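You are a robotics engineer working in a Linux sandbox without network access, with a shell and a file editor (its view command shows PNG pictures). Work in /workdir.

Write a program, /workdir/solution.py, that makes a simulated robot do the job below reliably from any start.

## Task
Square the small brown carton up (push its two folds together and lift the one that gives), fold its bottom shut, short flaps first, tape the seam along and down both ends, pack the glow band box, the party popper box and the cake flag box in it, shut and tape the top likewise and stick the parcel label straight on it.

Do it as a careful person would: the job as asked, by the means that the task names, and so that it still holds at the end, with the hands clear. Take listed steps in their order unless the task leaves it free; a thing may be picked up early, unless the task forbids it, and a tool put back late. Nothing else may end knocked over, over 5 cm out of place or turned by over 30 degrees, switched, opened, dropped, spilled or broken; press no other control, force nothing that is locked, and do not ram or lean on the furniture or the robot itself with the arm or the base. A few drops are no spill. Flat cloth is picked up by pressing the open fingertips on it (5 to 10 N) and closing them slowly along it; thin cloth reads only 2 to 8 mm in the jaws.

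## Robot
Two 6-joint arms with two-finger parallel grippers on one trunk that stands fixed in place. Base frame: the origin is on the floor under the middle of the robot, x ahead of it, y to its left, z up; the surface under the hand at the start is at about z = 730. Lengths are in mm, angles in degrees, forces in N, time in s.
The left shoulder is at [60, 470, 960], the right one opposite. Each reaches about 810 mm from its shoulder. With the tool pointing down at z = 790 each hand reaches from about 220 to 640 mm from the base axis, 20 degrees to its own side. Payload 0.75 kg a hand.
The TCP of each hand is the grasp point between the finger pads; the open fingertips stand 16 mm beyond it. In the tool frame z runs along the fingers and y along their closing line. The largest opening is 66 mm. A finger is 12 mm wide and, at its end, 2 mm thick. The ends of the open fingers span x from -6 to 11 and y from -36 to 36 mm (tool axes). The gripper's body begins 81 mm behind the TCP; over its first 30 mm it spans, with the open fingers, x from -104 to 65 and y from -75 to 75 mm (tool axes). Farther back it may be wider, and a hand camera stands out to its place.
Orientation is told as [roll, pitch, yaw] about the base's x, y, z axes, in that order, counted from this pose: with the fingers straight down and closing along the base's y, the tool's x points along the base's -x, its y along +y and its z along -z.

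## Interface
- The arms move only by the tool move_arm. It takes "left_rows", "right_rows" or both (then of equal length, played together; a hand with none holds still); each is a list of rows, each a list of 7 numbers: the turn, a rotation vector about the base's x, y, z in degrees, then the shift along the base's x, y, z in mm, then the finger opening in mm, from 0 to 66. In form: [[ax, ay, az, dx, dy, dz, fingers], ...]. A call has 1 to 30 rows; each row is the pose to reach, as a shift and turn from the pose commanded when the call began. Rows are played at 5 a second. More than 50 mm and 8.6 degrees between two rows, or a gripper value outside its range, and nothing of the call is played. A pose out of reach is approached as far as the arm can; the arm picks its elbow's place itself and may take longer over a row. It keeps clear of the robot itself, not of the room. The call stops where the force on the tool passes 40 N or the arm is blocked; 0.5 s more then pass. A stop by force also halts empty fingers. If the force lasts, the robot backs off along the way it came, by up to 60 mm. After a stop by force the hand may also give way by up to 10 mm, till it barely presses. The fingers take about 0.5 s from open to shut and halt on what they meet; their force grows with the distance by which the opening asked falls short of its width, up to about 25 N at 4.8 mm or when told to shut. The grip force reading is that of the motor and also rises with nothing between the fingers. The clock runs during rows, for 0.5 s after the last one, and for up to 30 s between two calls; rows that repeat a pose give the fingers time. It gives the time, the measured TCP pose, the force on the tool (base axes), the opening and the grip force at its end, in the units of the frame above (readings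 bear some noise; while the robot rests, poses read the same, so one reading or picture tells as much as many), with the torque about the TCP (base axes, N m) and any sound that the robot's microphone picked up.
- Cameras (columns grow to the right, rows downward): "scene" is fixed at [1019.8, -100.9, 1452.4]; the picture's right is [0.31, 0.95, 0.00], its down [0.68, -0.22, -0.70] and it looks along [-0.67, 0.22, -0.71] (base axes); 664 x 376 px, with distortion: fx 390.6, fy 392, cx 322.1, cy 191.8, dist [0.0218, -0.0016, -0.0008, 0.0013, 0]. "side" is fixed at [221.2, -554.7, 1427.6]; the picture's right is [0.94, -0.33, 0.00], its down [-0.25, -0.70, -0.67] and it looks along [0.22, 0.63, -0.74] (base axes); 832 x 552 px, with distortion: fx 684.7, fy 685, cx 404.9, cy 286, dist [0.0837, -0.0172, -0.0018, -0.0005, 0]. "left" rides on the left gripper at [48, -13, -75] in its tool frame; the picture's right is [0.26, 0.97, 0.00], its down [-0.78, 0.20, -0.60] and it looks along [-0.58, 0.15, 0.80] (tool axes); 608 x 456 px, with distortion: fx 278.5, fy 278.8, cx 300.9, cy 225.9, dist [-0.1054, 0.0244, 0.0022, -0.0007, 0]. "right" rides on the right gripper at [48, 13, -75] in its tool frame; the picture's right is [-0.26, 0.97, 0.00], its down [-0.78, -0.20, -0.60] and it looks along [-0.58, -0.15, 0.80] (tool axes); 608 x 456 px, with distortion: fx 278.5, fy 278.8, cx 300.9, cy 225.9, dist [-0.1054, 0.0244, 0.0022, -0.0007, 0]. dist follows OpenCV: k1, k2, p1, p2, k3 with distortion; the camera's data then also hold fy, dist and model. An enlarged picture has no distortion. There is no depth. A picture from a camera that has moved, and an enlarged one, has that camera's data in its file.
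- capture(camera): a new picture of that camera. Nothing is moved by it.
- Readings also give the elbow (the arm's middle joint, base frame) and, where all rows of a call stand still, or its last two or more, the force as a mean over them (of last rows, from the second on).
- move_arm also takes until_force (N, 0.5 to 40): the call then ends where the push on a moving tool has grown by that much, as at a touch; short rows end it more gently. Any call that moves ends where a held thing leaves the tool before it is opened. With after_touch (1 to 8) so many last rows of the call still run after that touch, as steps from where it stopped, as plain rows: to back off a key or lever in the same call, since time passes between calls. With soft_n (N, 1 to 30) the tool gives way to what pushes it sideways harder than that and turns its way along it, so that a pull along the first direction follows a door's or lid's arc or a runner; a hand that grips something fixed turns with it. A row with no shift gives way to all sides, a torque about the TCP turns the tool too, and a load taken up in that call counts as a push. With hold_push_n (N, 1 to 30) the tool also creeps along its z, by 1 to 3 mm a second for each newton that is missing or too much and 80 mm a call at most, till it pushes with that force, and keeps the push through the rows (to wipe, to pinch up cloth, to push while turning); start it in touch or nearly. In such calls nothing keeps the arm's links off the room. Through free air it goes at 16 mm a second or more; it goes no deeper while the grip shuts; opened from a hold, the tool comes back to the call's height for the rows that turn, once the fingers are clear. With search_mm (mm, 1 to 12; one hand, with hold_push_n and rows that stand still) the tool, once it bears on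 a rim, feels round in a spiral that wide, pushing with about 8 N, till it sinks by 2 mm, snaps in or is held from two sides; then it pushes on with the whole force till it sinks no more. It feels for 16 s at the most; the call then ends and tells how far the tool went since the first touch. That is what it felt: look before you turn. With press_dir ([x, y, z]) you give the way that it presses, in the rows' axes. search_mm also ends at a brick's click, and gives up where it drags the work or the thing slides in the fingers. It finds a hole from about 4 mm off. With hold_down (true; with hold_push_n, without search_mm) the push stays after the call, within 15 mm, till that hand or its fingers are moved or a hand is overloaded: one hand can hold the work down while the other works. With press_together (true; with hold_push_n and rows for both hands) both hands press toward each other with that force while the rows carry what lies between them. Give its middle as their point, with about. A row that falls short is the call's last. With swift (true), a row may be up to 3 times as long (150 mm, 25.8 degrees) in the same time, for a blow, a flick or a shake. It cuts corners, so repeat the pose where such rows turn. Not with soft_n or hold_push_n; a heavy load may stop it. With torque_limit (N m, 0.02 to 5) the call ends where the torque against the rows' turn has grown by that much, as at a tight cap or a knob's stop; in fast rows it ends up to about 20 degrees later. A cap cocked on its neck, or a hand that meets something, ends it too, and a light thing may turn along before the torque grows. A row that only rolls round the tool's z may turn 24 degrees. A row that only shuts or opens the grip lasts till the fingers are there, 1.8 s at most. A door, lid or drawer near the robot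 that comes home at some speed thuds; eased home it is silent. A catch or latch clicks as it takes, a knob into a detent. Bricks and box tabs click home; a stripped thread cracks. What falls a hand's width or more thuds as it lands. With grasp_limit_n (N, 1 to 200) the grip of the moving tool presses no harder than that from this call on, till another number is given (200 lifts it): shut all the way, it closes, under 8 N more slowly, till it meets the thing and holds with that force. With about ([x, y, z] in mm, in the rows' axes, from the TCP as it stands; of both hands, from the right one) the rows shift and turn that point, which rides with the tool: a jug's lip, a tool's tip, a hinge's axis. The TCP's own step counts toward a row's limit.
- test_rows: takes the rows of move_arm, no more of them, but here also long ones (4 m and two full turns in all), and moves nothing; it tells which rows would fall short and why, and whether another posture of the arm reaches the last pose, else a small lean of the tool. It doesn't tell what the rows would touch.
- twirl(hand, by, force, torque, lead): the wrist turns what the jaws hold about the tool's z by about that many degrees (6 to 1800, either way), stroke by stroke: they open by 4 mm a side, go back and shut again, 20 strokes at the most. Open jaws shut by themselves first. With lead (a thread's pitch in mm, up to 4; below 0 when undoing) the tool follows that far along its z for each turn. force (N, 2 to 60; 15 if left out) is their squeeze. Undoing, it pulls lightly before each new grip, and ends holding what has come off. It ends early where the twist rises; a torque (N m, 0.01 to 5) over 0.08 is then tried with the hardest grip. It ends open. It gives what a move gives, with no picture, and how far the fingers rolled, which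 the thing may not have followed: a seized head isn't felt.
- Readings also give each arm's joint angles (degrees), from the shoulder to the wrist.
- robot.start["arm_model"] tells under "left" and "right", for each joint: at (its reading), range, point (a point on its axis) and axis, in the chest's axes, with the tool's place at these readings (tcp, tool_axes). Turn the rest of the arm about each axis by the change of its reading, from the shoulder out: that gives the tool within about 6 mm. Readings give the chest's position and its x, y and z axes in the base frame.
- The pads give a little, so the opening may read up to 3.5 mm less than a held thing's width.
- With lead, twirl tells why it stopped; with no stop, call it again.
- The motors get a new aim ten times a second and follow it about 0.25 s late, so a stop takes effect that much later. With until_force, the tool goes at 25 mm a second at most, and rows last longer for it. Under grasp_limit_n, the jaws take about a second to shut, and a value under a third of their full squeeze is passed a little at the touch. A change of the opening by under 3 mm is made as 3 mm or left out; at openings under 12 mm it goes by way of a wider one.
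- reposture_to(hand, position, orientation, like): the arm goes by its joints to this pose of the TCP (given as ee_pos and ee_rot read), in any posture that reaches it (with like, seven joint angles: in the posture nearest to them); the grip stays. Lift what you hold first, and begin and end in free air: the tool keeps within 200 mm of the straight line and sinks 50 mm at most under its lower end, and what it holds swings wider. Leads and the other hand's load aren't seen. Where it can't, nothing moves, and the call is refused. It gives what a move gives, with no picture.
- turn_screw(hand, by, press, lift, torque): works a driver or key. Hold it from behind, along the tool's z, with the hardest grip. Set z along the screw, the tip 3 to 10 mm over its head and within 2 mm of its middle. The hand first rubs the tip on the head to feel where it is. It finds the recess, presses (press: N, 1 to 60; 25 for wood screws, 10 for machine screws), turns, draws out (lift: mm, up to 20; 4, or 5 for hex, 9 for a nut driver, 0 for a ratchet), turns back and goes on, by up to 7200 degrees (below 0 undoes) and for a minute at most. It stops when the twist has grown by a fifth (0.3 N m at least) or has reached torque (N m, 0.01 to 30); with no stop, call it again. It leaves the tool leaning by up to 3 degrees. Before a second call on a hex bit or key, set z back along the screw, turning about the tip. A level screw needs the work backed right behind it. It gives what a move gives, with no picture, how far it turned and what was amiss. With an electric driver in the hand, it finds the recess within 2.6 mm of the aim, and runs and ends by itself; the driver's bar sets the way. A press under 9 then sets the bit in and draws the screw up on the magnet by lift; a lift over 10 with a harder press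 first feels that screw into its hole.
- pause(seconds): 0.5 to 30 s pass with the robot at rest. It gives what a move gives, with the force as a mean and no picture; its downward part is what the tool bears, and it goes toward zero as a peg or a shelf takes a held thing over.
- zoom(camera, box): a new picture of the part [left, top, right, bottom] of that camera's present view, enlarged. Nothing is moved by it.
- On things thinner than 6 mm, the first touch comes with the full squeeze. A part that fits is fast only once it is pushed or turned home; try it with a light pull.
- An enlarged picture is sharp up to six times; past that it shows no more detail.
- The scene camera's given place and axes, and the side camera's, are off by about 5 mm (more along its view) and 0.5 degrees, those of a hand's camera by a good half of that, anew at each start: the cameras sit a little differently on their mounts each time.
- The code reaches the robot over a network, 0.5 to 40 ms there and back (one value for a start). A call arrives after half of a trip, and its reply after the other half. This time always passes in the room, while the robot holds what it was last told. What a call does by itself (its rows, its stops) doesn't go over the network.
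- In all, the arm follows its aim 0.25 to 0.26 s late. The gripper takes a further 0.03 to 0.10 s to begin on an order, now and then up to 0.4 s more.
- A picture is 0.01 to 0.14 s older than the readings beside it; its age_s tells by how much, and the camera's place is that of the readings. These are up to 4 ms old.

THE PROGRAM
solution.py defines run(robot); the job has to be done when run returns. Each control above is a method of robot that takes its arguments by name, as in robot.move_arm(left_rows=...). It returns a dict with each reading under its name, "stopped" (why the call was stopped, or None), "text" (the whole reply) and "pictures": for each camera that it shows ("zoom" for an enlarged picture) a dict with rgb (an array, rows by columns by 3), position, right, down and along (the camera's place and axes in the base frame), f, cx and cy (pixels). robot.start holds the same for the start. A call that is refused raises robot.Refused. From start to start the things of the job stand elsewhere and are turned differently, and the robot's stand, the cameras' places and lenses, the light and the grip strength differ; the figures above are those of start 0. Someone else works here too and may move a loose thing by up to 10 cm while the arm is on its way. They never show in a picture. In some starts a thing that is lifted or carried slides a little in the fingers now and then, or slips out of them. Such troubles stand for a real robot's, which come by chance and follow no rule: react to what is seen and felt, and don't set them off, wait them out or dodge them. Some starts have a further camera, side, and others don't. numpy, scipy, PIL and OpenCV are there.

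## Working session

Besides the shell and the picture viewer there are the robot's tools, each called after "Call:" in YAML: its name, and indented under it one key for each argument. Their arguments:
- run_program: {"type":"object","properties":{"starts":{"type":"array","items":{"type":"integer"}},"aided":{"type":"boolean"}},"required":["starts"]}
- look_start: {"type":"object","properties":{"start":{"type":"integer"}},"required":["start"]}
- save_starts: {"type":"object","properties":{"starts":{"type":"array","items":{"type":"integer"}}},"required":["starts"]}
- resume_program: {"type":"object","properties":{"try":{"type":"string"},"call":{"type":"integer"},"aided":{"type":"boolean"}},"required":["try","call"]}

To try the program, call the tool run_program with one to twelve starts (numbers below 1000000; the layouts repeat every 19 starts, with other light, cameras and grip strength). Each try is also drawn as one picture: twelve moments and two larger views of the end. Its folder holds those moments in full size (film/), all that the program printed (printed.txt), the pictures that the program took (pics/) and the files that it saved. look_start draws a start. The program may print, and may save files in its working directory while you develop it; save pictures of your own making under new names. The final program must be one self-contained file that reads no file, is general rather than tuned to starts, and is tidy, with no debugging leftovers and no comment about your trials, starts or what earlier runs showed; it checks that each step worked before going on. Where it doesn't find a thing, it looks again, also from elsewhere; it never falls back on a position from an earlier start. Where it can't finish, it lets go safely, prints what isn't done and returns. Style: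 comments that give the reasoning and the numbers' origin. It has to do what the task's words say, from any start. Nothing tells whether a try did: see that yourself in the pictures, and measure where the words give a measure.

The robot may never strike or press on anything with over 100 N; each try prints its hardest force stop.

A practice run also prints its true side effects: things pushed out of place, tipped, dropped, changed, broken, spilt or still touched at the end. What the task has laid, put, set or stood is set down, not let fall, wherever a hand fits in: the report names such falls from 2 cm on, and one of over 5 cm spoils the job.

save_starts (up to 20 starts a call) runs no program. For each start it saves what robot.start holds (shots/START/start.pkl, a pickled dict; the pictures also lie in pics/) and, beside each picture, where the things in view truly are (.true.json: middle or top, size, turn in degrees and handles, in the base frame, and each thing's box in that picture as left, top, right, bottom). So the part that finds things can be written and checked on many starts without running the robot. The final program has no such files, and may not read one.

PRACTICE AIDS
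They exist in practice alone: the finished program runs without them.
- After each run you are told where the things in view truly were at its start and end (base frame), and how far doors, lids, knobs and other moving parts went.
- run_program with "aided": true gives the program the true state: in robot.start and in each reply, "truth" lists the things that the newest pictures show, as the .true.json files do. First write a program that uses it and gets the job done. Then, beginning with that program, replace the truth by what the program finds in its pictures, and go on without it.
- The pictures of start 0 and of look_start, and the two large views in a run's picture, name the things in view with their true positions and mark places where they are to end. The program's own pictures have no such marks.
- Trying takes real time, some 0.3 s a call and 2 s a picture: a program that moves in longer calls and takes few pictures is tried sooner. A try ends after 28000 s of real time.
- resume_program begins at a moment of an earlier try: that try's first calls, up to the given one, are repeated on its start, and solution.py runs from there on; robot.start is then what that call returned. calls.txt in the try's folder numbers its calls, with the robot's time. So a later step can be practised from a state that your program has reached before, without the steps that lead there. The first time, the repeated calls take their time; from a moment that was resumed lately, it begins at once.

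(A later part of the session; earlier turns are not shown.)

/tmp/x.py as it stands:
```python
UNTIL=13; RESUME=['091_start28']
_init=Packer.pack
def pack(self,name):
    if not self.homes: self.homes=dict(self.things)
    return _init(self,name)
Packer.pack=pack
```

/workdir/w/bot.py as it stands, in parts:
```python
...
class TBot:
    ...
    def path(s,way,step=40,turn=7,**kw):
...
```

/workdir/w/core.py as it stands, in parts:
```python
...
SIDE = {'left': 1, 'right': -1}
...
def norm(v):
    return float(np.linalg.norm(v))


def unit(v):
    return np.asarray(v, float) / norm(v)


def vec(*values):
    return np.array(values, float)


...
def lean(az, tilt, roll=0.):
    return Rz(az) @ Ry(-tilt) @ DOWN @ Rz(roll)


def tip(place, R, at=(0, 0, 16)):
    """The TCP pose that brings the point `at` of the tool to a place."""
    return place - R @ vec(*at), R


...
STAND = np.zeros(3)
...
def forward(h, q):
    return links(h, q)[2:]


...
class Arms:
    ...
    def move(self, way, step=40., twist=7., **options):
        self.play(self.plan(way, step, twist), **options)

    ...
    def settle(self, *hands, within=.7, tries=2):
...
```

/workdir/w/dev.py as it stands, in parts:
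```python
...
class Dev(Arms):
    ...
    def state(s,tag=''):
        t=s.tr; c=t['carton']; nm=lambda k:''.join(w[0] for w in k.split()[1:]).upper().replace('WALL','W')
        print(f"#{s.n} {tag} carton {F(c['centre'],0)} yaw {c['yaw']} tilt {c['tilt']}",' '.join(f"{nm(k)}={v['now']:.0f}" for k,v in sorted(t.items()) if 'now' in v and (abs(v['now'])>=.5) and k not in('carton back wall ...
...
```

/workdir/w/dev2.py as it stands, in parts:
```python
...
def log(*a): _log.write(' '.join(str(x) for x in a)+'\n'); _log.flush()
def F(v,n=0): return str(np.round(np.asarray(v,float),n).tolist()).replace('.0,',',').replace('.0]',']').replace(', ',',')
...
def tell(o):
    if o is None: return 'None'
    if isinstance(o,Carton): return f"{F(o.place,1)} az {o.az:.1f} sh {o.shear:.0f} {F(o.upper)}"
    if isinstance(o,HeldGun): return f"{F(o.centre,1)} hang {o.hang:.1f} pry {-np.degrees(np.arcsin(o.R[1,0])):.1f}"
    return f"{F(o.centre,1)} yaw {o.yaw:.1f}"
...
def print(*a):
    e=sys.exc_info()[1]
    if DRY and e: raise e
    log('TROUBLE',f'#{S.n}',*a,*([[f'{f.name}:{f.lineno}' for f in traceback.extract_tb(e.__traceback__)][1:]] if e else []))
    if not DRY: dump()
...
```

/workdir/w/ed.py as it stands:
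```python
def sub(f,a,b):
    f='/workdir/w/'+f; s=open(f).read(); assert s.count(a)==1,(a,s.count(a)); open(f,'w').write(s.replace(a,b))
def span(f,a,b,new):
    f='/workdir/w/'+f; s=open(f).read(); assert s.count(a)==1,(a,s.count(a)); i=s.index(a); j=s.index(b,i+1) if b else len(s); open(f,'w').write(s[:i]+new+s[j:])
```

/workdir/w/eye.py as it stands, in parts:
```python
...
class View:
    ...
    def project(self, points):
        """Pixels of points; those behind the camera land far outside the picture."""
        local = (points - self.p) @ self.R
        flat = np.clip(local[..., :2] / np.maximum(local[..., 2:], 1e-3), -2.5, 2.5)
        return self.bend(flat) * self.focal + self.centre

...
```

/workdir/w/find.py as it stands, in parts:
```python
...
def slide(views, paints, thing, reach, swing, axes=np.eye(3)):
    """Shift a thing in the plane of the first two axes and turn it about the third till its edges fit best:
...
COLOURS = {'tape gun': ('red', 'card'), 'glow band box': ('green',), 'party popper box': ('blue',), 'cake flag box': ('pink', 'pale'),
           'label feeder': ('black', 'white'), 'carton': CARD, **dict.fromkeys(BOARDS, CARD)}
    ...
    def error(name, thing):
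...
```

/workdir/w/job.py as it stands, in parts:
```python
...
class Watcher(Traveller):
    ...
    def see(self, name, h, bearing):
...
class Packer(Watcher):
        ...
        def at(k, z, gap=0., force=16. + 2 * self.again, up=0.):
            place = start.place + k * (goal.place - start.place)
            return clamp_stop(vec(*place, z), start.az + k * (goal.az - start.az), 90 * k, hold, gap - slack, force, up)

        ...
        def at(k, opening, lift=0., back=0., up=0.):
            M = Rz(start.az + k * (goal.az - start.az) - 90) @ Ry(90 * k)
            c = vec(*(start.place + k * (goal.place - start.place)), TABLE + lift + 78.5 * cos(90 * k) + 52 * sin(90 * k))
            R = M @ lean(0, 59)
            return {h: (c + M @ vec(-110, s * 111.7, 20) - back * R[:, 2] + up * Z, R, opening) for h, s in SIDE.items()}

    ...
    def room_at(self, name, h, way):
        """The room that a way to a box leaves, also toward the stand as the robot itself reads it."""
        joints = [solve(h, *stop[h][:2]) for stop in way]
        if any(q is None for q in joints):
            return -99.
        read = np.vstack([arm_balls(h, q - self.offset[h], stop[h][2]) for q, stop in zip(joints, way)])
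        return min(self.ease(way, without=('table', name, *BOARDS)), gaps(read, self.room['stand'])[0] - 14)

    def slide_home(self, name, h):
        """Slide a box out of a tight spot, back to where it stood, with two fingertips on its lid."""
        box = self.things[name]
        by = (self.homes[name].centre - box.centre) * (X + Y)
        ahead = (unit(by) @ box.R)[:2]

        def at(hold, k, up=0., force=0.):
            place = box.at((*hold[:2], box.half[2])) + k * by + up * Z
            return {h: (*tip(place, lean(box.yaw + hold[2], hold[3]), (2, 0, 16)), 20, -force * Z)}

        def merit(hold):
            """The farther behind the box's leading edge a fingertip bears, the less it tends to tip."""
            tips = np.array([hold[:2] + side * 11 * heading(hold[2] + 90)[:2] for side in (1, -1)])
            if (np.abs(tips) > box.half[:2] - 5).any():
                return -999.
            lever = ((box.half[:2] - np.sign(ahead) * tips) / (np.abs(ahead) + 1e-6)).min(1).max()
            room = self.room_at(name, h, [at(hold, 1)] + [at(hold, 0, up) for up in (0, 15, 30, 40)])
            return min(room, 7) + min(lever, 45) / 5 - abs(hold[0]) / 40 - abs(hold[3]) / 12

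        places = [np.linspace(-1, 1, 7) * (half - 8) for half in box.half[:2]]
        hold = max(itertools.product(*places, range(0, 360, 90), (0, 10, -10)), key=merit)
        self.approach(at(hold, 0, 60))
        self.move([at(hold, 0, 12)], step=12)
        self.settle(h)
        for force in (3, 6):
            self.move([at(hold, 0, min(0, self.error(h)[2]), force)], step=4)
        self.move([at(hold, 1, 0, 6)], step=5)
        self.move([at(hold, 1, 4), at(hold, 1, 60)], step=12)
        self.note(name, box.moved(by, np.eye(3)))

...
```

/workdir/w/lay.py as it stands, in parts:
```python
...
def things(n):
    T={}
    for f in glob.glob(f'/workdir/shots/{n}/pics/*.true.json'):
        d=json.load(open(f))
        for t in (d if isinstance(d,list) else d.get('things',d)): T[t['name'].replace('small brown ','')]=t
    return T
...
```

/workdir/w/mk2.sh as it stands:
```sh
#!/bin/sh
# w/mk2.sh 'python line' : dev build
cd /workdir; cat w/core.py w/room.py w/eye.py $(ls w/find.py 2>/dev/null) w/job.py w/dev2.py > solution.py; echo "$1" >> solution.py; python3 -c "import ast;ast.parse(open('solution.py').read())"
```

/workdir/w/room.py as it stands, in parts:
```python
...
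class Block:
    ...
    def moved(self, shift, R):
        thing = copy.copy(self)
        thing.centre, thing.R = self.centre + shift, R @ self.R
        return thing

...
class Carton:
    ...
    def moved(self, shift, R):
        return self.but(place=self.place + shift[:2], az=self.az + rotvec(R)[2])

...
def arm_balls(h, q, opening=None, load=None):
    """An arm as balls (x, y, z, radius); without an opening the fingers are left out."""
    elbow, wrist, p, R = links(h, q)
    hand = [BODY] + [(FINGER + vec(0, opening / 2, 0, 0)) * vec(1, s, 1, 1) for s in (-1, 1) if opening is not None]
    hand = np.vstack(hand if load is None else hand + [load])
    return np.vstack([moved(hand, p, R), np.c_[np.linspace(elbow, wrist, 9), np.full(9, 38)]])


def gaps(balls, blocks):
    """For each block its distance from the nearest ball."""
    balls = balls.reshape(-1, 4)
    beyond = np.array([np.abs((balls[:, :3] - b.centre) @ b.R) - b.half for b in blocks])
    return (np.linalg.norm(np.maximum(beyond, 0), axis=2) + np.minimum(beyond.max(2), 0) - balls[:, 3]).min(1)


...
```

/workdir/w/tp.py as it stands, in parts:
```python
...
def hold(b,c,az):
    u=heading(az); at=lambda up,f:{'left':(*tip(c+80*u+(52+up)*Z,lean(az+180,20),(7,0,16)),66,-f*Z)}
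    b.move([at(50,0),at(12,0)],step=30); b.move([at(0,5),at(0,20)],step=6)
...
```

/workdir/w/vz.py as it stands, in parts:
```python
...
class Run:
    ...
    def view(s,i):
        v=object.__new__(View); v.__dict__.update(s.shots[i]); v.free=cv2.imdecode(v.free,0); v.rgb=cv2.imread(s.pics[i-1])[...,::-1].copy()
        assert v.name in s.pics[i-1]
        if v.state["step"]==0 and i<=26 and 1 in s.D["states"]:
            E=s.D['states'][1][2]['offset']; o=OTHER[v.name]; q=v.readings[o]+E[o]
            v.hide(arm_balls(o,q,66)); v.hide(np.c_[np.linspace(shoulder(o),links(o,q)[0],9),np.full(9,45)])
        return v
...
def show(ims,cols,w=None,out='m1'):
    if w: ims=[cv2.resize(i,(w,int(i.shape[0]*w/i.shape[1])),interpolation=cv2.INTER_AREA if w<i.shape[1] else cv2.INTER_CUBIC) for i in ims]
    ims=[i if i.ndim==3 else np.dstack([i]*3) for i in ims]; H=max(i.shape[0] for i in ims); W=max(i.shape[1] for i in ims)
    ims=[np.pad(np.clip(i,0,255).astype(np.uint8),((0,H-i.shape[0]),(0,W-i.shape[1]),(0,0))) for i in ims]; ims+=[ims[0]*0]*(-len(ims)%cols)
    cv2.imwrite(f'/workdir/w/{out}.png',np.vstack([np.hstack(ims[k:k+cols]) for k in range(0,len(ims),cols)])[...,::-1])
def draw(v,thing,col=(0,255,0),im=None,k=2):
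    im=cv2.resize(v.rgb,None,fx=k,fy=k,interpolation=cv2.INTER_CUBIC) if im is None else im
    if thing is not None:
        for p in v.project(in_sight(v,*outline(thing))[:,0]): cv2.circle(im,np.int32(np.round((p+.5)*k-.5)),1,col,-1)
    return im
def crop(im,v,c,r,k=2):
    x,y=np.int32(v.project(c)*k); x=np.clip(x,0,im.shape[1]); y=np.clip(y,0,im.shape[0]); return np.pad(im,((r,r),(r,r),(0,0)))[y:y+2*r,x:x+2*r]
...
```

```bash
cd /workdir; awk -F'[# ]' '$2>=480 && $2<=503' runs/092_start28/trace.txt | cut -c1-110; cat > w/t40.py <<'EOF'
exec(open('w/vz.py').read())
r=Run('092_start28'); ims=[]
for i in (15,17):
    v=r.view(i); f=[f for f in r.fits if f['views']==[i]][0]; im=draw(v,f['guess']); ims.append(im[150:800,200:1100]); print(i,v.call,F(v.state['tool']['left'][0],1),tell(f['guess']),tell(slide([v],COLOURS['party popper box'],f['guess'],9,3)))
show(ims,2,700)
EOF
python3 w/t40.py
```

```text
#481 travel:566 l p=[462,319,831] e=[3.7,-2.9,1.1] F=[2,0,4] w=65.8 
#482 pack:2014 l p=[461,319,811] e=[3,-2.3,1.3] F=[1,-1,4] w=65.8 
#483 settle:335 l p=[456,324,809] e=[-1.7,2.2,-1] F=[0,0,3] w=65.8 
#484 settle:335 l p=[459,320,810] e=[1.6,-1.5,0.4] F=[1,-0,3] w=65.8 
#486 sink:1940 l p=[460,319,797] e=[2.4,-2.1,4.7] F=[3,-0,6] w=65.5 
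#487 sink:1940 l p=[462,319,794] e=[3.7,-2.4,8.1] F=[2,-1,11] w=65.0 
#488 sink:1940 l p=[463,319,791] e=[5.4,-2.9,10.6] F=[2,0,14] w=64.7 
#489 pack:2017 l p=[457,320,848] e=[-0.9,-1.5,-1.6] F=[-0,-0,-6] w=65.8 
#490 travel:566 l p=[480,408,965] e=[-0.3,1.3,0.1] F=[1,-1,-5] w=65.8 
#491 watch:1277 l p=[480,408,966] e=[-0.1,1.4,0.5] F=[2,-0,-5] w=65.8 
#493 travel:566 l p=[457,322,831] e=[-0.4,-0,1.1] F=[-0,1,4] w=65.8 
#494 pack:2014 l p=[458,322,812] e=[-0,-0.1,1.7] F=[2,-0,4] w=65.8 
#495 settle:335 l p=[458,322,809] e=[0.3,-0.4,-0.8] F=[2,0,3] w=65.8 
#496 settle:335 l p=[458,322,810] e=[-0.1,-0.3,-0.5] F=[-3,2,4] w=65.8 
#498 sink:1940 l p=[459,321,793] e=[1.4,-0.6,1] F=[2,-0,3] w=65.8 
#499 sink:1940 l p=[459,322,786] e=[1.3,-0.1,0.5] F=[2,-1,4] w=65.8 
#500 sink:1940 l p=[459,322,781] e=[1.3,-0.1,0.6] F=[1,0,4] w=65.8 
#501 pack:2019 l p=[458,321,779] e=[0.7,-0.9,-1.2] F=[1,0,6] w=51.0 
#502 pack:2020 l p=[458,321,779] e=[0.7,-0.9,-1.2] F=[0,-0,6] w=51.0 
#503 pack:2026 l p=[456,321,946] e=[-1.2,-0.4,-4.3] F=[2,-0,-7] w=51.0 
15 485 [459.4,320,810.4] [461,349.3,760] yaw 83.5 [460.5,351.7,760] yaw 83.3
17 497 [457.5,321.6,809.5] [460.7,349.7,760] yaw 83.7 [460.4,352.1,760] yaw 83.2
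```

View /workdir/w/m1.png

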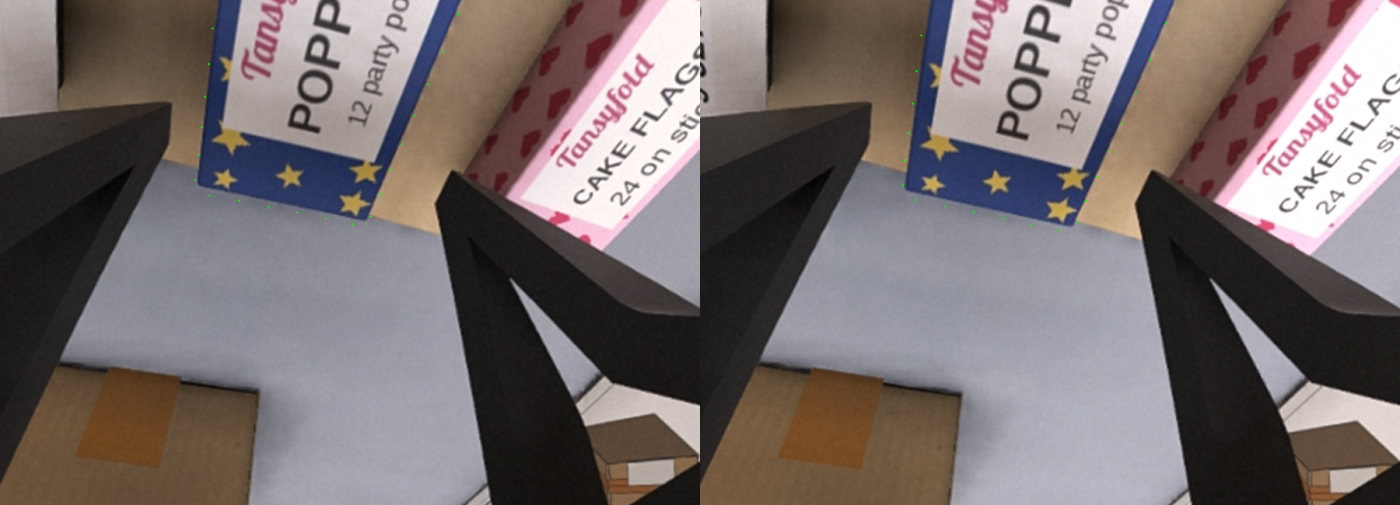

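```bash
cd /workdir; cat > w/t40.py <<'EOF'
exec(open('w/vz.py').read())
ims=[]
for name in ('091_start28','091_start20','091_start25','089_start32'):
  r=Run(name)
  for h,box in(('left','party popper box'),('right','glow band box')):
    f=[f for f in r.fits if f['kind']=='stays' and f['name']==box][-1 if name!='091_start28' else 0]; v=r.view(f['views'][0]); k=4
    im=cv2.resize(np.uint8(255*(v.rgb/255.)**.6),None,fx=k,fy=k,interpolation=cv2.INTER_CUBIC); p,R=v.state['tool'][h]; w=v.state['width'][h]
    out=[]
    for s in(-1,1):
        for x in(-4,7):
            cv2.circle(im,np.int32(np.round((v.project(p+R@vec(x,s*w/2,16))+.5)*k-.5)),2,(255,0,0),-1)
        out.append(crop(im,v,p+R@vec(1,s*w/2,16),85,k))
    ims.append(np.hstack(out)); print(name,h,w,F(r.D['states'][1][2]['rig'][2]['error'][h][6:],1))
show(ims,4)
EOF
python3 w/t40.py
```

```text
091_start28 left 65.8 [-1.9,0.9,-1.3,-0.3,-0.1,0]
091_start28 right 55.6 [3.4,0.3,1.2,0.1,-0.1,-0]
091_start20 left 65.9 [-4.1,3.4,3.9,-0.2,0,-0]
091_start20 right 56.1 [1.6,0.4,-0.8,-0.3,-0.2,0]
091_start25 left 65.6 [2,1.4,-3.9,0,0,-0]
091_start25 right 55.9 [3.2,-0.4,-2.1,-0.2,0.1,0]
089_start32 left 65.8 [-0.7,2.1,3.6,0.1,0.1,0]
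089_start32 right 55.7 [8.3,0.3,-6.3,0.1,-0.3,-0]
```

View /workdir/w/m1.png

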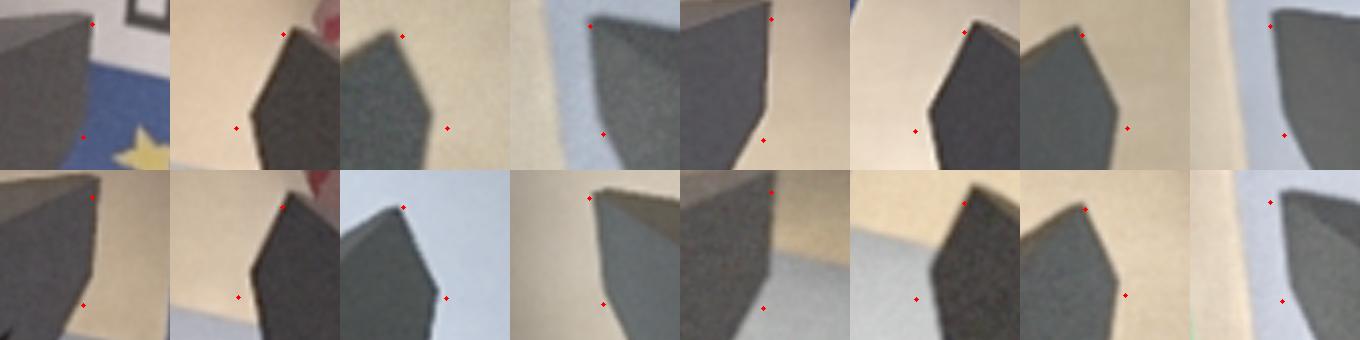

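```bash
cd /workdir; cat > w/t40.py <<'EOF'
exec(open('w/vz.py').read())
r=Run('092_start28'); ims=[]
L=[l for l in r.D['lags'] if l['where'].startswith('sink')]; off=r.D['states'][12][2]['offset']['left']; STAND[:]=r.D['states'][12][2]['STAND']; print(STAND)
for i,ls in ((15,L[:3]),(17,L[3:6])):
    v=r.view(i); k=3; im=cv2.resize(v.rgb,None,fx=k,fy=k,interpolation=cv2.INTER_CUBIC)
    f=[f for f in r.fits if f['views']==[i]][0]; b=slide([v],COLOURS['party popper box'],f['guess'],9,3)
    for l in ls:
        p,R=forward('left',l['read']+off); q=l['read']+off
        print(F(p,1),F(l['read']+off-l['aim'],2),[F((p+R@vec(x,s*33,16)-b.centre)@b.R,1) for s in(-1,1) for x in(-4,7)],gaps(arm_balls('left',q,66),v.state['room']['label feeder']))
    p,R=forward('left',ls[0]['read']+off)
    for s in(-1,1):
        for x in range(-4,8): cv2.circle(im,np.int32(np.round((v.project(p+R@vec(x,s*33,16))+.5)*k-.5)),2,(255,0,0),-1)
    ims.append(im[:750,300:1400])
show(ims,2,700)
EOF
python3 w/t40.py
```

```text
[ 0.  0. -7.]
[460.2,319.4,796.7] [0.24,-0.71,0.14,-0.19,-0.57,0.46] ['[-37.4,29.2,20.4]', '[-26.4,29.3,19.6]', '[-37.1,-36.8,21.7]', '[-26.1,-36.7,20.9]'] [23.89  4.62]
[461.5,319,794.1] [0.19,-1.1,0.03,-0.07,-0.41,-0.12] ['[-37.4,27.8,17.6]', '[-26.4,27.7,16.8]', '[-37.6,-38.2,19.3]', '[-26.6,-38.2,18.5]'] [24.06  3.24]
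[463.2,318.5,790.6] [0.2,-1.42,-0,-0.14,-0.57,-0.1] ['[-37.7,25.9,13.8]', '[-26.7,25.8,13]', '[-37.9,-40.1,16.1]', '[-26.9,-40.1,15.3]'] [24.6   1.74]
[459,321.3,793] [-0,-0.04,-0.18,0.05,-0.04,0.12] ['[-36.2,30.7,17.2]', '[-25.3,30.8,16.4]', '[-35.6,-35.3,17.5]', '[-24.6,-35.2,16.7]'] [21.76  1.83]
[458.9,321.8,786.5] [-0.04,-0.01,-0.11,-0.01,-0.15,0.17] ['[-35.7,30.8,10.7]', '[-24.8,30.9,9.9]', '[-35,-35.2,11]', '[-24,-35.1,10.2]'] [20.17 -3.18]
[458.9,321.8,780.6] [-0.01,-0.03,-0.09,-0.07,-0.14,0.3] ['[-35.8,30.8,4.7]', '[-24.9,31,4]', '[-35,-35.2,5]', '[-24.1,-35,4.3]'] [19.91 -3.4 ]
```

View /workdir/w/m1.png

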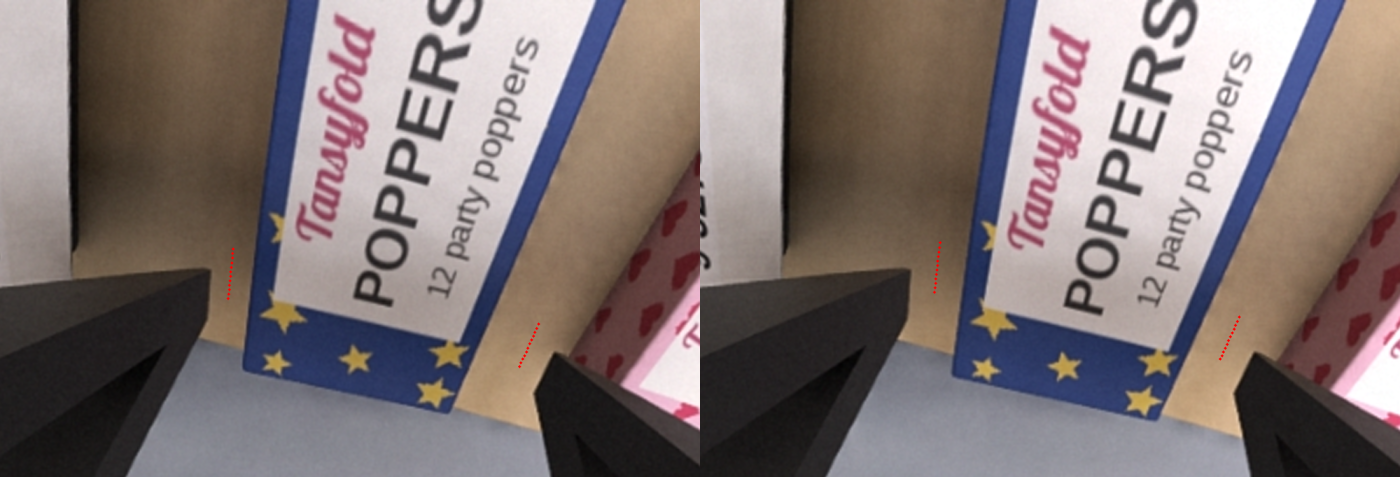

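```bash
cd /workdir; cat > w/t40.py <<'EOF'
exec(open('w/vz.py').read())
r=Run('092_start28'); L=r.D['lags']; off=r.D['states'][12][2]['offset']['left']; print(r.D['states'][12][2]['friction']['left'])
k=[i for i,l in enumerate(L) if l['where'].startswith('sink')][0]
for l in L[k-4:k+13]:
    if l['h']=='left': print(l['where'].ljust(12),'aim',F(l['aim'],2),'err',F(l['read']+off-l['aim'],2),'rd-sent',F(l['read']-l['sent'],2),'s',F(l['sense'],1),'t',F(l['trim'],2))
EOF
python3 w/t40.py
```

```text
[0.46 1.11 0.42 0.72 1.21 0.4 ]
travel:566   aim [18.63,23.98,101.36,4.84,53.92,-80.66] err [0.19,0.26,-0.68,0.06,-0.17,0.59] rd-sent [0.11,0.49,-0.69,-0.21,0.48,0.29] s [1,1,1,1,-1,1] t [0,0,0,0,0,0]
pack:2014    aim [18.63,26.23,102.18,5.04,50.85,-80.99] err [0.19,-0.04,-0.23,-0.05,-0.56,0.45] rd-sent [0.11,0.2,-0.24,-0.32,0.1,0.39] s [1,1,1,1,-1,-1] t [0,0,0,0,0,0]
settle:335   aim [18.63,26.23,102.18,5.04,50.85,-80.99] err [-0.25,0.11,0.03,0.08,0.54,-0.18] rd-sent [-0.14,0.32,-0.21,-0.24,0.64,0.21] s [1,1,1,1,-1,-1] t [0.19,-0.04,-0.23,-0.05,-0.56,0.45]
settle:335   aim [18.63,26.23,102.18,5.04,50.85,-80.99] err [0.13,-0.07,0.03,0,-0.58,-0.14] rd-sent [-0,0.24,-0.18,-0.24,0.06,0.07] s [1,1,1,1,-1,-1] t [-0.06,0.08,-0.2,0.03,-0.02,0.27]
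sink:1940    aim [18.63,28.38,102.71,5.25,48.18,-81.31] err [0.24,-0.71,0.14,-0.19,-0.57,0.46] rd-sent [0.1,-0.39,-0.07,-0.43,0.07,0.67] s [1,1,1,1,-1,-1] t [-0.06,0.08,-0.2,0.03,-0.02,0.27]
sink:1940    aim [18.63,29.13,102.85,5.32,47.3,-81.42] err [0.19,-1.1,0.03,-0.07,-0.41,-0.12] rd-sent [0.05,-0.78,-0.18,-0.31,0.23,0.09] s [1,1,1,1,-1,-1] t [-0.06,0.08,-0.2,0.03,-0.02,0.27]
sink:1940    aim [18.63,29.89,102.96,5.4,46.44,-81.53] err [0.2,-1.42,-0,-0.14,-0.57,-0.1] rd-sent [0.06,-1.1,-0.21,-0.37,0.07,0.11] s [1,1,1,1,-1,-1] t [-0.06,0.08,-0.2,0.03,-0.02,0.27]
pack:2017    aim [18.63,21.9,100.28,4.66,57.06,-80.34] err [0.24,0.27,-0.09,-0.04,0.1,-0.41] rd-sent [0.1,2.69,0.13,0.16,0.03,-0.44] s [1,-1,-1,-1,1,1] t [-0.06,0.08,-0.2,0.03,-0.02,0.27]
travel:566   aim [8.75,14.25,88.09,-0.48,77.68,-87.61] err [-0.24,-0.04,0.03,0.17,0.09,0.05] rd-sent [-0.13,2.32,0.45,0.33,0.03,-0.02] s [-1,-1,-1,-1,1,-1] t [0,0,0,0,0,0]
watch:1277   aim [8.75,14.25,88.09,-0.48,77.68,-87.61] err [-0.26,-0.02,-0.07,0.17,0.17,0.02] rd-sent [-0.15,2.33,0.35,0.33,0.12,-0.04] s [-1,-1,-1,-1,1,-1] t [0,0,0,0,0,0]
travel:566   aim [18.59,23.92,101.45,4.84,53.87,-80.57] err [-0.02,-0.34,0.33,0.14,-0.29,0.3] rd-sent [-0.1,-0.1,0.32,-0.12,0.36,-0] s [1,1,1,1,-1,1] t [0,0,0,0,0,0]
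pack:2014    aim [18.59,26.17,102.28,5.05,50.81,-80.91] err [0.05,-0.4,0.3,-0.07,-0.31,0.39] rd-sent [-0.03,-0.16,0.29,-0.34,0.34,0.33] s [1,1,1,1,-1,-1] t [0,0,0,0,0,0]
settle:335   aim [18.59,26.17,102.28,5.05,50.81,-80.91] err [-0.02,0.14,-0.05,0.15,-0.12,-0.42] rd-sent [-0.04,-0.02,0.24,-0.19,0.22,-0.09] s [1,1,1,1,-1,-1] t [0.05,-0.4,0.3,-0.07,-0.31,0.39]
settle:335   aim [18.59,26.17,102.28,5.05,50.81,-80.91] err [-0.01,0.04,0.05,0.16,-0.13,-0.22] rd-sent [-0.06,0.02,0.29,-0.03,0.1,-0.31] s [1,1,1,1,-1,-1] t [0.04,-0.26,0.25,0.08,-0.43,-0.03]
sink:1940    aim [18.59,28.33,102.81,5.25,48.13,-81.23] err [-0,-0.04,-0.18,0.05,-0.04,0.12] rd-sent [-0.05,-0.05,0.06,-0.13,0.18,0.03] s [1,1,1,1,-1,-1] t [0.04,-0.26,0.25,0.08,-0.43,-0.03]
sink:1940    aim [18.59,29.08,102.94,5.33,47.25,-81.34] err [-0.04,-0.01,-0.11,-0.01,-0.15,0.17] rd-sent [-0.09,-0.03,0.14,-0.19,0.08,0.08] s [1,1,1,1,-1,-1] t [0.04,-0.26,0.25,0.08,-0.43,-0.03]
sink:1940    aim [18.59,29.84,103.05,5.4,46.39,-81.45] err [-0.01,-0.03,-0.09,-0.07,-0.14,0.3] rd-sent [-0.05,-0.05,0.15,-0.26,0.08,0.21] s [1,1,1,1,-1,-1] t [0.04,-0.26,0.25,0.08,-0.43,-0.03]
```

```bash
cd /workdir; cat > /tmp/e.py <<'EOF'
import sys; sys.path.insert(0,'/workdir/w')
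from ed import sub, span
sub('job.py','''        self.move([at(hold, 0, 12)], step=12)
        self.settle(h)
        for force in (3, 6):
            self.move([at(hold, 0, min(0, self.error(h)[2]), force)], step=4)
        self.move([at(hold, 1, 0, 6)], step=5)
        self.move([at(hold, 1, 4), at(hold, 1, 60)], step=12)
''','''        self.move([at(hold, 0, 10)], step=12)
        free = self.error(h)[2]
        for up in range(0, -11, -2):
            self.move([at(hold, 0, up)], step=4)
            if self.error(h)[2] > free + 2.5:
                break
        self.move([at(hold, 1, up)], step=5)
        self.move([at(hold, 1, 4), at(hold, 1, 60)], step=12)
''')
sub('job.py','''        def at(hold, k, up=0., force=0.):
            place = box.at((*hold[:2], box.half[2])) + k * by + up * Z
            return {h: (*tip(place, lean(box.yaw + hold[2], hold[3]), (2, 0, 16)), 20, -force * Z)}
''','''        def at(hold, k, up=0.):
            place = box.at((*hold[:2], box.half[2])) + k * by + up * Z
            return {h: (*tip(place, lean(box.yaw + hold[2], hold[3]), (2, 0, 16)), 20)}
''')
sub('job.py','''            if norm(box.centre - self.homes[name].centre) > 12 and \\
                    self.room_at(name, h, [{h: (p + up * Z, R, opening)} for up in (0, 15, 30, 45)]) < 3:
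''','''            here, at_home = (self.room_at(name, h, [{h: (p + by + up * Z, R, opening)} for up in (0, 15, 30, 45)])
                             for by in (0, self.homes[name].centre - box.centre))
            if here < min(2, at_home - 5):
''')
EOF
python3 /tmp/e.py; sed -i 's/UNTIL=13/UNTIL=12/' /tmp/x.py; w/mk2.sh "$(cat /tmp/x.py)"
```

```text
(no output)
```

Call:
resume_program:
  try: "091_start28"
  call: 379
  aided: true

```text
start 28: the program ran to its end; ended at 855 s after 87 calls; force stops 0; side effects: none; picture: runs/093_start28/film.png
truly, at the start (base frame, mm): small brown carton middle [394.0, 90.0, 732.0], turned -87.0 degrees; glow band box middle [338.0, -221.0, 757.0], turned 3.0 degrees; small brown carton inside top [349.0, 88.0, 808.0], turned -87.0 degrees; party popper box middle [470.0, 355.0, 760.0], turned 80.0 degrees; cake flag box middle [554.0, 340.0, 755.0], turned 80.0 degrees; parcel label middle [357.0, 375.0, 814.0], turned 80.0 degrees; small brown carton back wall middle [400.0, -59.0, 741.0], turned to 178.0 degrees (shut 90.0, open 0.0); small brown carton back bottom flap middle [312.0, -63.0, 741.0], turned to 0.0 degrees (shut 90.0, open 0.0); small brown carton front bottom flap middle [305.0, 86.0, 732.0], turned to 0.0 degrees (shut 90.0, open 0.0); small brown carton back top flap middle [489.0, -55.0, 741.0], turned to 0.0 degrees (shut 90.0, open 0.0); small brown carton left bottom flap middle [307.0, 122.0, 738.0], turned to 0.0 degrees (shut 90.0, open 0.0); small brown carton left wall middle [392.0, 126.0, 738.0], turned to 2.0 degrees (shut 90.0, open 0.0); label feeder middle [331.0, 379.0, 776.0], turned 80.0 degrees; small brown carton front top flap middle [482.0, 94.0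, 732.0], turned to 0.0 degrees (shut 90.0, open 0.0); small brown carton left top flap middle [477.0, 129.0, 738.0], turned to 0.0 degrees (shut 90.0, open 0.0); order board middle [430.0, 362.0, 734.0], turned 80.0 degrees
truly, at the end (base frame, mm): small brown carton middle [286.0, 8.0, 782.0], turned 83.0 degrees; glow band box middle [400.0, -3.0, 755.0], turned 79.0 degrees; small brown carton inside top [362.0, -2.0, 738.0], turned 83.0 degrees; party popper box middle [343.0, 58.0, 758.0], turned 85.0 degrees; cake flag box middle [554.0, 340.0, 755.0], turned 80.0 degrees; parcel label middle [357.0, 375.0, 814.0], turned 80.0 degrees; small brown carton left top flap middle [349.0, -110.0, 867.0], turned to -1.3 degrees (shut 90.0, open 0.0); small brown carton right top flap middle [376.0, 114.0, 867.0], turned to -1.2 degrees (shut 90.0, open 0.0); small brown carton front top flap middle [281.0, 8.0, 871.0], turned to -7.0 degrees (shut 90.0, open 0.0); small brown carton back top flap middle [444.0, -5.0, 871.0], turned to -7.4 degrees (shut 90.0, open 0.0); small brown carton left wall middle [349.0, -109.0, 782.0], turned to 87.5 degrees (shut 90.0, open 0.0); small brown carton right wall middle [376.0, 113.0, 782.0], turned to 87.5 degrees (shut 90.0, open 0.0); small brown carton back wall middle [439.0, -4.0, 782.0], turned to 92.5 degrees (shut 90.0, open 0.0); small brown carton left bottom flap middle [352.0, -71.0, 736.0], turned to 89.9 degrees (shut 90.0, open 0.0); red tape gun middle [406.0, -336.0, 768.0], turned 4.0 degrees; small brown carton right bottom flap middle [373.0, 75.0, 736.0], turned to 89.9 degrees (shut 90.0, open 0.0)
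truly, parts that move: small brown carton back wall turns from 90 (shut) to 0 (open) degrees: 178 at the start, 92.5 to 178 on the way, 92.5 at the end; small brown carton back bottom flap turns from 90 (shut) to 0 (open) degrees: 0 at the start, 0 to 90.1 on the way, 90.1 at the end; small brown carton front bottom flap turns from 90 (shut) to 0 (open) degrees: 0 at the start, 0 to 90.2 on the way, 90.2 at the end; small brown carton back top flap turns from 90 (shut) to 0 (open) degrees: 0 at the start, -7.4 to 0 on the way, -7.4 at the end; small brown carton left bottom flap turns from 90 (shut) to 0 (open) degrees: 0 at the start, 0 to 89.9 on the way, 89.9 at the end; small brown carton left wall turns from 90 (shut) to 0 (open) degrees: 2 at the start, 2 to 87.5 on the way, 87.5 at the end; small brown carton front top flap turns from 90 (shut) to 0 (open) degrees: 0 at the start, -7 to 0 on the way, -7 at the end; small brown carton left top flap turns from 90 (shut) to 0 (open) degrees: 0 at the start, -1.3 to 0 on the way, -1.3 at the end
```

```bash
cd /workdir; d=$(ls -d runs/* | tail -1); cut -c1-170 $d/log.txt; grep -E "slide_home|sink" $d/trace.txt | cut -c1-120 | head -30
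```

```text
resumed /workdir/runs/091_start28/keys.pkl 11 0.0
== 11 packing the party popper box at call 379, 0s 106 MB
#382 party popper box v1 [472.8,347.2,760] yaw 79.6 r0.76 | true [470,355,760] yaw 80.0 
#383   moved party popper box [470.0, 355.0, 760.0] [440.0, 361.0, 760.0] 80.0
#387 stays party popper box False true off 36 r0.11
#391 party popper box v3 [443.3,353.7,760] yaw 79.1 r0.76 | true [440,361,760] yaw 80.0 
#403 party popper box v4 [466.8,350.1,760] yaw 79.3 r0.73 | true [464,358,760] yaw 80.0 
#415 party popper box v5 [467.4,350,760] yaw 79.3 r0.76 | true [464,358,760] yaw 80.0 
TROUBLE #424 Trouble with packing the party popper box: the party popper box can not be picked up ['<lambda>:1470', 'pack:2367', 'pack:2039']
#429 carton v7 [363.1,-3.1] az 83.9 sh 90 [0,-7,0,-8] r0.47 | true [363.6,-0.8] az 84.0 sh 92 [-1,-7,-1,-7] 
#432 party popper box v8 [467.3,349.7,760] yaw 79.4 r0.76 | true [464,357,760] yaw 80.0 
#444 party popper box v9 [468,349.7,760] yaw 79.3 r0.76 | true [465,357,760] yaw 80.0 
#466 carton v14 [362.1,-1.4] az 82.9 sh 90 [0,-5,0,-7] r0.40 | true [362.5,1.9] az 83.0 sh 92 [-1,-7,-1,-7] 2s
   inside True
== done at call 466, 127s
#393 slide_home:1975 l p=[442,353,809] e=[2.2,-1.3,2] F=[2,0,4] w=19.8 
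#394 slide_home:1978 l p=[440,353,798] e=[0.8,-1.7,1] F=[-0,0,4] w=19.8 
#395 slide_home:1978 l p=[441,352,796] e=[1.5,-2,0.8] F=[0,0,4] w=19.8 
#396 slide_home:1978 l p=[441,352,795] e=[1.6,-2.2,1.8] F=[-1,0,7] w=19.8 
#397 slide_home:1978 l p=[441,352,794] e=[1.6,-2.2,3.3] F=[1,-0,12] w=19.8 
#398 slide_home:1978 l p=[441,352,794] e=[1.9,-2.1,5.1] F=[-3,1,16] w=19.8 
#399 slide_home:1981 l p=[467,349,794] e=[-1.9,-0.2,5.2] F=[-18,4,13] w=19.8 
#400 slide_home:1982 l p=[467,349,855] e=[-1.5,-0.2,-1.9] F=[1,-1,-7] w=19.8 
#405 slide_home:1975 l p=[453,352,809] e=[2.2,-0.7,2.1] F=[2,1,4] w=20.0 
#406 slide_home:1978 l p=[453,352,799] e=[1.8,-0.6,1.9] F=[1,-1,3] w=20.0 
#407 slide_home:1978 l p=[453,353,797] e=[1.9,-0.5,1.5] F=[1,-0,4] w=20.0 
#408 slide_home:1978 l p=[453,352,795] e=[2.1,-0.7,1.8] F=[1,-0,6] w=20.0 
#409 slide_home:1978 l p=[453,352,794] e=[2.3,-0.7,3.4] F=[-1,0,10] w=20.0 
#410 slide_home:1978 l p=[453,353,794] e=[2.4,-0.6,5.1] F=[-4,0,20] w=20.0 
#411 slide_home:1981 l p=[455,352,794] e=[-2,1.2,5.3] F=[-16,4,12] w=20.0 
#412 slide_home:1982 l p=[456,350,856] e=[-1,-1.2,-1.4] F=[1,0,-6] w=20.0 
#417 slide_home:1975 l p=[453,352,809] e=[1.6,-1.4,1.8] F=[2,-1,3] w=20.0 
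#418 slide_home:1978 l p=[454,352,798] e=[2.4,-1.4,1.3] F=[-0,1,4] w=20.0 
#419 slide_home:1978 l p=[454,351,797] e=[2.6,-1.5,2] F=[2,-1,4] w=20.0 
#420 slide_home:1978 l p=[454,351,795] e=[2.7,-1.8,1.9] F=[-1,0,8] w=20.0 
#421 slide_home:1978 l p=[455,351,795] e=[2.9,-1.9,3.6] F=[-2,1,10] w=20.0 
#422 slide_home:1978 l p=[455,351,794] e=[3.1,-1.8,5.4] F=[-3,0,16] w=20.0 
#423 slide_home:1981 l p=[457,351,794] e=[0.4,-0.4,5.3] F=[-13,4,12] w=20.0 
#424 slide_home:1982 l p=[456,350,856] e=[-0.6,-1.1,-1.4] F=[-0,-1,-6] w=20.0 
#434 slide_home:1975 l p=[454,352,809] e=[2.6,-0.5,1.7] F=[1,1,4] w=19.5 
#435 slide_home:1978 l p=[454,352,798] e=[2.4,-1.1,1.2] F=[2,0,3] w=19.5 
#436 slide_home:1978 l p=[454,352,797] e=[2.4,-1.1,1.9] F=[2,0,5] w=19.5 
#437 slide_home:1978 l p=[454,351,795] e=[2.3,-1.2,1.8] F=[-3,0,14] w=19.5 
#438 slide_home:1978 l p=[454,351,794] e=[2.6,-1.3,3.4] F=[0,1,12] w=19.8 
#439 slide_home:1978 l p=[454,351,794] e=[2.7,-1.3,5.3] F=[-2,1,14] w=19.8 
```

```bash
cd /workdir; cat > /tmp/e.py <<'EOF'
import sys; sys.path.insert(0,'/workdir/w')
from ed import sub, span
sub('job.py','''        def at(hold, k, up=0.):
            place = box.at((*hold[:2], box.half[2])) + k * by + up * Z
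''','''        def at(hold, k, up=0.):
            place = box.at((*hold[:2], box.half[2])) + k * (by + 6 * unit(by)) + up * Z
''')
sub('job.py','if here < min(2, at_home - 5):','if here < min(1, at_home - 7):')
EOF
python3 /tmp/e.py; cat > /tmp/x.py <<'EOF'
UNTIL=13; RESUME=['089_start23']
_init=Packer.pack; DONE=set()
def pack(self,name):
    if not self.homes: self.homes=dict(self.things)
    if name not in DONE:
        DONE.add(name); h=self.PACKING[name][0]; b=self.see(name,h,90*SIDE[h]); home=self.homes[name]
        to={'glow band box':self.things['tape gun'].R@vec(-35,-45,0),'party popper box':26*unit((self.things['cake flag box'].centre-b.centre)*(X+Y)),'cake flag box':-14*unit((self.homes['party popper box'].centre-b.centre)*(X+Y))}[name]
        self.homes[name]=b.moved(to,np.eye(3)); log('NOTE displace',F(to)); self.slide_home(name,h); self.homes[name]=home
    return _init(self,name)
Packer.pack=pack
EOF
w/mk2.sh "$(cat /tmp/x.py)"; grep "== 10" runs/089_start23/log.txt
```

```text
== 10 packing the glow band box at call 429, 2176s
```

Call:
resume_program:
  try: "089_start23"
  call: 429
  aided: true

```text
start 23: the program ran to its end; ended at 1123 s after 109 calls; force stops 0; side effects: none; picture: runs/094_start23/film.png
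truly, at the start (base frame, mm): small brown carton middle [342.0, 74.0, 732.0], turned -99.0 degrees; glow band box middle [302.0, -245.0, 757.0], turned -2.0 degrees; small brown carton inside top [298.0, 81.0, 808.0], turned -99.0 degrees; party popper box middle [323.0, 374.0, 760.0], turned -105.0 degrees; cake flag box middle [241.0, 397.0, 755.0], turned -105.0 degrees; parcel label middle [434.0, 344.0, 814.0], turned -105.0 degrees; small brown carton back wall middle [317.0, -74.0, 741.0], turned to 178.0 degrees (shut 90.0, open 0.0); small brown carton back bottom flap middle [230.0, -60.0, 741.0], turned to 0.0 degrees (shut 90.0, open 0.0); small brown carton front bottom flap middle [254.0, 88.0, 732.0], turned to 0.0 degrees (shut 90.0, open 0.0); small brown carton left wall middle [348.0, 108.0, 738.0], turned to 2.0 degrees (shut 90.0, open 0.0); small brown carton left bottom flap middle [264.0, 122.0, 738.0], turned to 0.0 degrees (shut 90.0, open 0.0); small brown carton back top flap middle [405.0, -89.0, 741.0], turned to 0.0 degrees (shut 90.0, open 0.0); small brown carton front top flap middle [430.0, 59.0, 732.0], turned to 0.0 degrees (shut 90.0, open 0.0); small brown carton left top flap middle [431.0, 95.0, 738.0], turned to 0.0 degrees (shut 90.0, open 0.0); small brown carton right top flap middle [395.0, -123.0, 734.0], turned to -0.0 degrees (shut 90.0, open 0.0); label feeder middle [459.0, 337.0, 776.0], turned -105.0 degrees
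truly, at the end (base frame, mm): small brown carton middle [281.0, 9.0, 782.0], turned 80.0 degrees; glow band box middle [404.0, -7.0, 755.0], turned 85.0 degrees; small brown carton inside top [357.0, -5.0, 738.0], turned 80.0 degrees; party popper box middle [341.0, 56.0, 758.0], turned -98.0 degrees; cake flag box middle [332.0, -57.0, 753.0], turned -96.0 degrees; parcel label middle [434.0, 344.0, 814.0], turned -105.0 degrees; small brown carton left top flap middle [338.0, -111.0, 867.0], turned to 0.2 degrees (shut 90.0, open 0.0); small brown carton right top flap middle [377.0, 109.0, 867.0], turned to -0.3 degrees (shut 90.0, open 0.0); small brown carton back top flap middle [439.0, -13.0, 871.0], turned to -8.2 degrees (shut 90.0, open 0.0); small brown carton front top flap middle [276.0, 10.0, 871.0], turned to -8.4 degrees (shut 90.0, open 0.0); small brown carton left wall middle [338.0, -112.0, 782.0], turned to 87.5 degrees (shut 90.0, open 0.0); small brown carton right wall middle [377.0, 109.0, 782.0], turned to 87.5 degrees (shut 90.0, open 0.0); small brown carton back wall middle [433.0, -12.0, 782.0], turned to 92.5 degrees (shut 90.0, open 0.0); small brown carton left bottom flap middle [343.0, -74.0, 736.0], turned to 89.9 degrees (shut 90.0, open 0.0); small brown carton right bottom flap middle [372.0, 71.0, 736.0], turned to 89.9 degrees (shut 90.0, open 0.0); small brown carton back bottom flap middle [396.0, -5.0, 732.0], turned to 90.2 degrees (shut 90.0, open 0.0)
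truly, parts that move: small brown carton back wall turns from 90 (shut) to 0 (open) degrees: 178 at the start, 45.4 to 178 on the way, 92.5 at the end; small brown carton back bottom flap turns from 90 (shut) to 0 (open) degrees: 0 at the start, -1.2 to 90.3 on the way, 90.2 at the end; small brown carton front bottom flap turns from 90 (shut) to 0 (open) degrees: 0 at the start, -1.1 to 90.3 on the way, 90.2 at the end; small brown carton left wall turns from 90 (shut) to 0 (open) degrees: 2 at the start, 2 to 134.6 on the way, 87.5 at the end; small brown carton left bottom flap turns from 90 (shut) to 0 (open) degrees: 0 at the start, 0 to 131.9 on the way, 89.9 at the end; small brown carton back top flap turns from 90 (shut) to 0 (open) degrees: 0 at the start, -22.9 to 12.7 on the way, -8.2 at the end; small brown carton front top flap turns from 90 (shut) to 0 (open) degrees: 0 at the start, -23 to 1.9 on the way, -8.4 at the end; small brown carton left top flap turns from 90 (shut) to 0 (open) degrees: 0 at the start, 0 to 1.6 on the way, 0.2 at the end
solution.py:77: RuntimeWarning: invalid value encountered in divide
  return np.asarray(v, float) / norm(v)
```

```bash
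cd /workdir; d=$(ls -d runs/* | tail -1); cut -c1-170 $d/log.txt; grep -E "sink" $d/trace.txt | cut -c1-120 | head -30
```

```text
resumed /workdir/runs/089_start23/keys.pkl 10 0.13
== 10 packing the glow band box at call 429, 0s 111 MB
#431 jump right
#433 glow band box v1 [301.3,-244.2,757] yaw 179.0 r0.73 | true [302,-244,757] yaw -2.0 
NOTE displace [-37,-44,0]
#443 glow band box v2 [298.5,-246.1,757] yaw -0.7 r0.70 | true [298,-247,757] yaw -1.0 
#463 jump left
#466 carton v7 [359.8,-2.7] az 82.0 sh 90 [0,-10,0,-8] r0.42 | true [363.2,-2.8] az 81.0 sh 92 [-0,-8,0,-8] 
   inside True
== 11 packing the party popper box at call 466, 46s 220 MB
#469 party popper box v8 [316.3,374,760] yaw 75.4 r0.83 | true [323,374,760] yaw -105.0 
NOTE displace [-25,7,-0]
#480 party popper box v9 [295.3,378.3,760] yaw 77.7 r0.80 | true [302,379,760] yaw -103.0 
#502 carton v14 [359.6,-0.8] az 81.6 sh 90 [0,-8,0,-8] r0.40 | true [362.2,-0.8] az 81.0 sh 92 [-0,-8,0,-8] 2s
   inside True
== 12 packing the cake flag box at call 502, 97s 245 MB
#505 cake flag box v15 [234.3,396,755] yaw 75.7 r0.70 | true [241,397,755] yaw -105.0 
NOTE displace [-14,3,-0]
#516 cake flag box v16 [222.1,398.5,755] yaw 75.7 r0.72 | true [229,399,755] yaw -105.0 
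#538 carton v21 [355.4,-1.3] az 80.9 sh 90 [0,-8,0,-10] r0.37 | true [357.1,-1.1] az 80.0 sh 92 [-0,-8,0,-8] 2s
   inside True
== done at call 538, 147s
#449 sink:1940 r p=[298,-247,786] e=[-0.4,-0.6,0.3] F=[-0,1,4] w=56.0 
#450 sink:1940 r p=[298,-247,780] e=[-0.2,-0.5,0.1] F=[1,2,4] w=56.0 
#451 sink:1940 r p=[298,-247,774] e=[-0.3,-0.7,0.1] F=[1,2,5] w=56.0 
#486 sink:1940 l p=[291,350,795] e=[1.3,-1,2.8] F=[3,-1,5] w=65.9 
#487 sink:1940 l p=[291,350,788] e=[1.8,-1.2,1.8] F=[2,-1,5] w=65.9 
#488 sink:1940 l p=[291,350,782] e=[1.8,-1.2,2] F=[4,-2,4] w=65.9 
#522 sink:1940 l p=[229,429,782] e=[-0.3,1.1,0.1] F=[3,-1,4] w=66.0 
#523 sink:1940 l p=[229,429,776] e=[-1,1,-0] F=[-0,0,5] w=66.0 
#524 sink:1940 l p=[228,428,770] e=[-1.6,0.2,-0.4] F=[-6,-1,5] w=66.0 
```

```bash
cd /workdir; d=$(ls -d runs/* | tail -1); grep -E "slide_home" $d/trace.txt | cut -c1-120 | head -24
```

```text
#435 slide_home:1975 r p=[299,-242,801] e=[-0.5,2.4,0.2] F=[1,2,5] w=19.8 
#436 slide_home:1978 r p=[299,-242,791] e=[-0.4,2.5,0.4] F=[1,2,5] w=19.8 
#437 slide_home:1978 r p=[300,-242,790] e=[0.3,2.6,1.3] F=[-0,0,12] w=20.0 
#438 slide_home:1978 r p=[300,-241,790] e=[0.3,2.7,3.1] F=[-1,1,16] w=20.2 
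#439 slide_home:1981 r p=[261,-290,788] e=[1.9,2.1,0.7] F=[6,6,-6] w=19.8 
#440 slide_home:1982 r p=[260,-292,852] e=[1.3,0.3,0.9] F=[0,1,-8] w=19.8 
#471 slide_home:1975 l p=[337,368,808] e=[1,-1.1,0.8] F=[3,-0,5] w=20.3 
#472 slide_home:1978 l p=[336,368,797] e=[0.5,-1.1,-0.1] F=[2,-0,4] w=20.3 
#473 slide_home:1978 l p=[337,368,796] e=[0.9,-1.2,1.4] F=[3,2,10] w=20.4 
#474 slide_home:1978 l p=[337,368,796] e=[1.4,-1.1,2.7] F=[-5,2,27] w=20.4 
#475 slide_home:1978 l p=[337,368,796] e=[1.6,-1.1,4.6] F=[-0,0,27] w=20.5 
#476 slide_home:1981 l p=[313,374,797] e=[8.1,-3.8,5.7] F=[11,-4,3] w=20.3 
#477 slide_home:1982 l p=[304,376,858] e=[-0.4,-1.7,0.9] F=[-2,-0,-8] w=20.3 
#507 slide_home:1975 l p=[253,391,797] e=[0.6,-0.6,-0] F=[2,-1,6] w=19.9 
#508 slide_home:1978 l p=[254,390,787] e=[1.2,-1.1,-0.4] F=[3,-2,5] w=19.9 
#509 slide_home:1978 l p=[254,391,785] e=[1,-0.7,0.2] F=[2,-1,15] w=19.9 
#510 slide_home:1978 l p=[254,391,785] e=[1.3,-0.5,1.8] F=[2,1,14] w=20.2 
#511 slide_home:1978 l p=[255,390,784] e=[1.8,-1,3.5] F=[-3,2,36] w=20.2 
#512 slide_home:1981 l p=[244,392,786] e=[11.1,-4.5,4.8] F=[13,-4,5] w=19.9 
#513 slide_home:1982 l p=[234,395,848] e=[0.4,-1.2,1.5] F=[-1,1,-8] w=19.9 
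```

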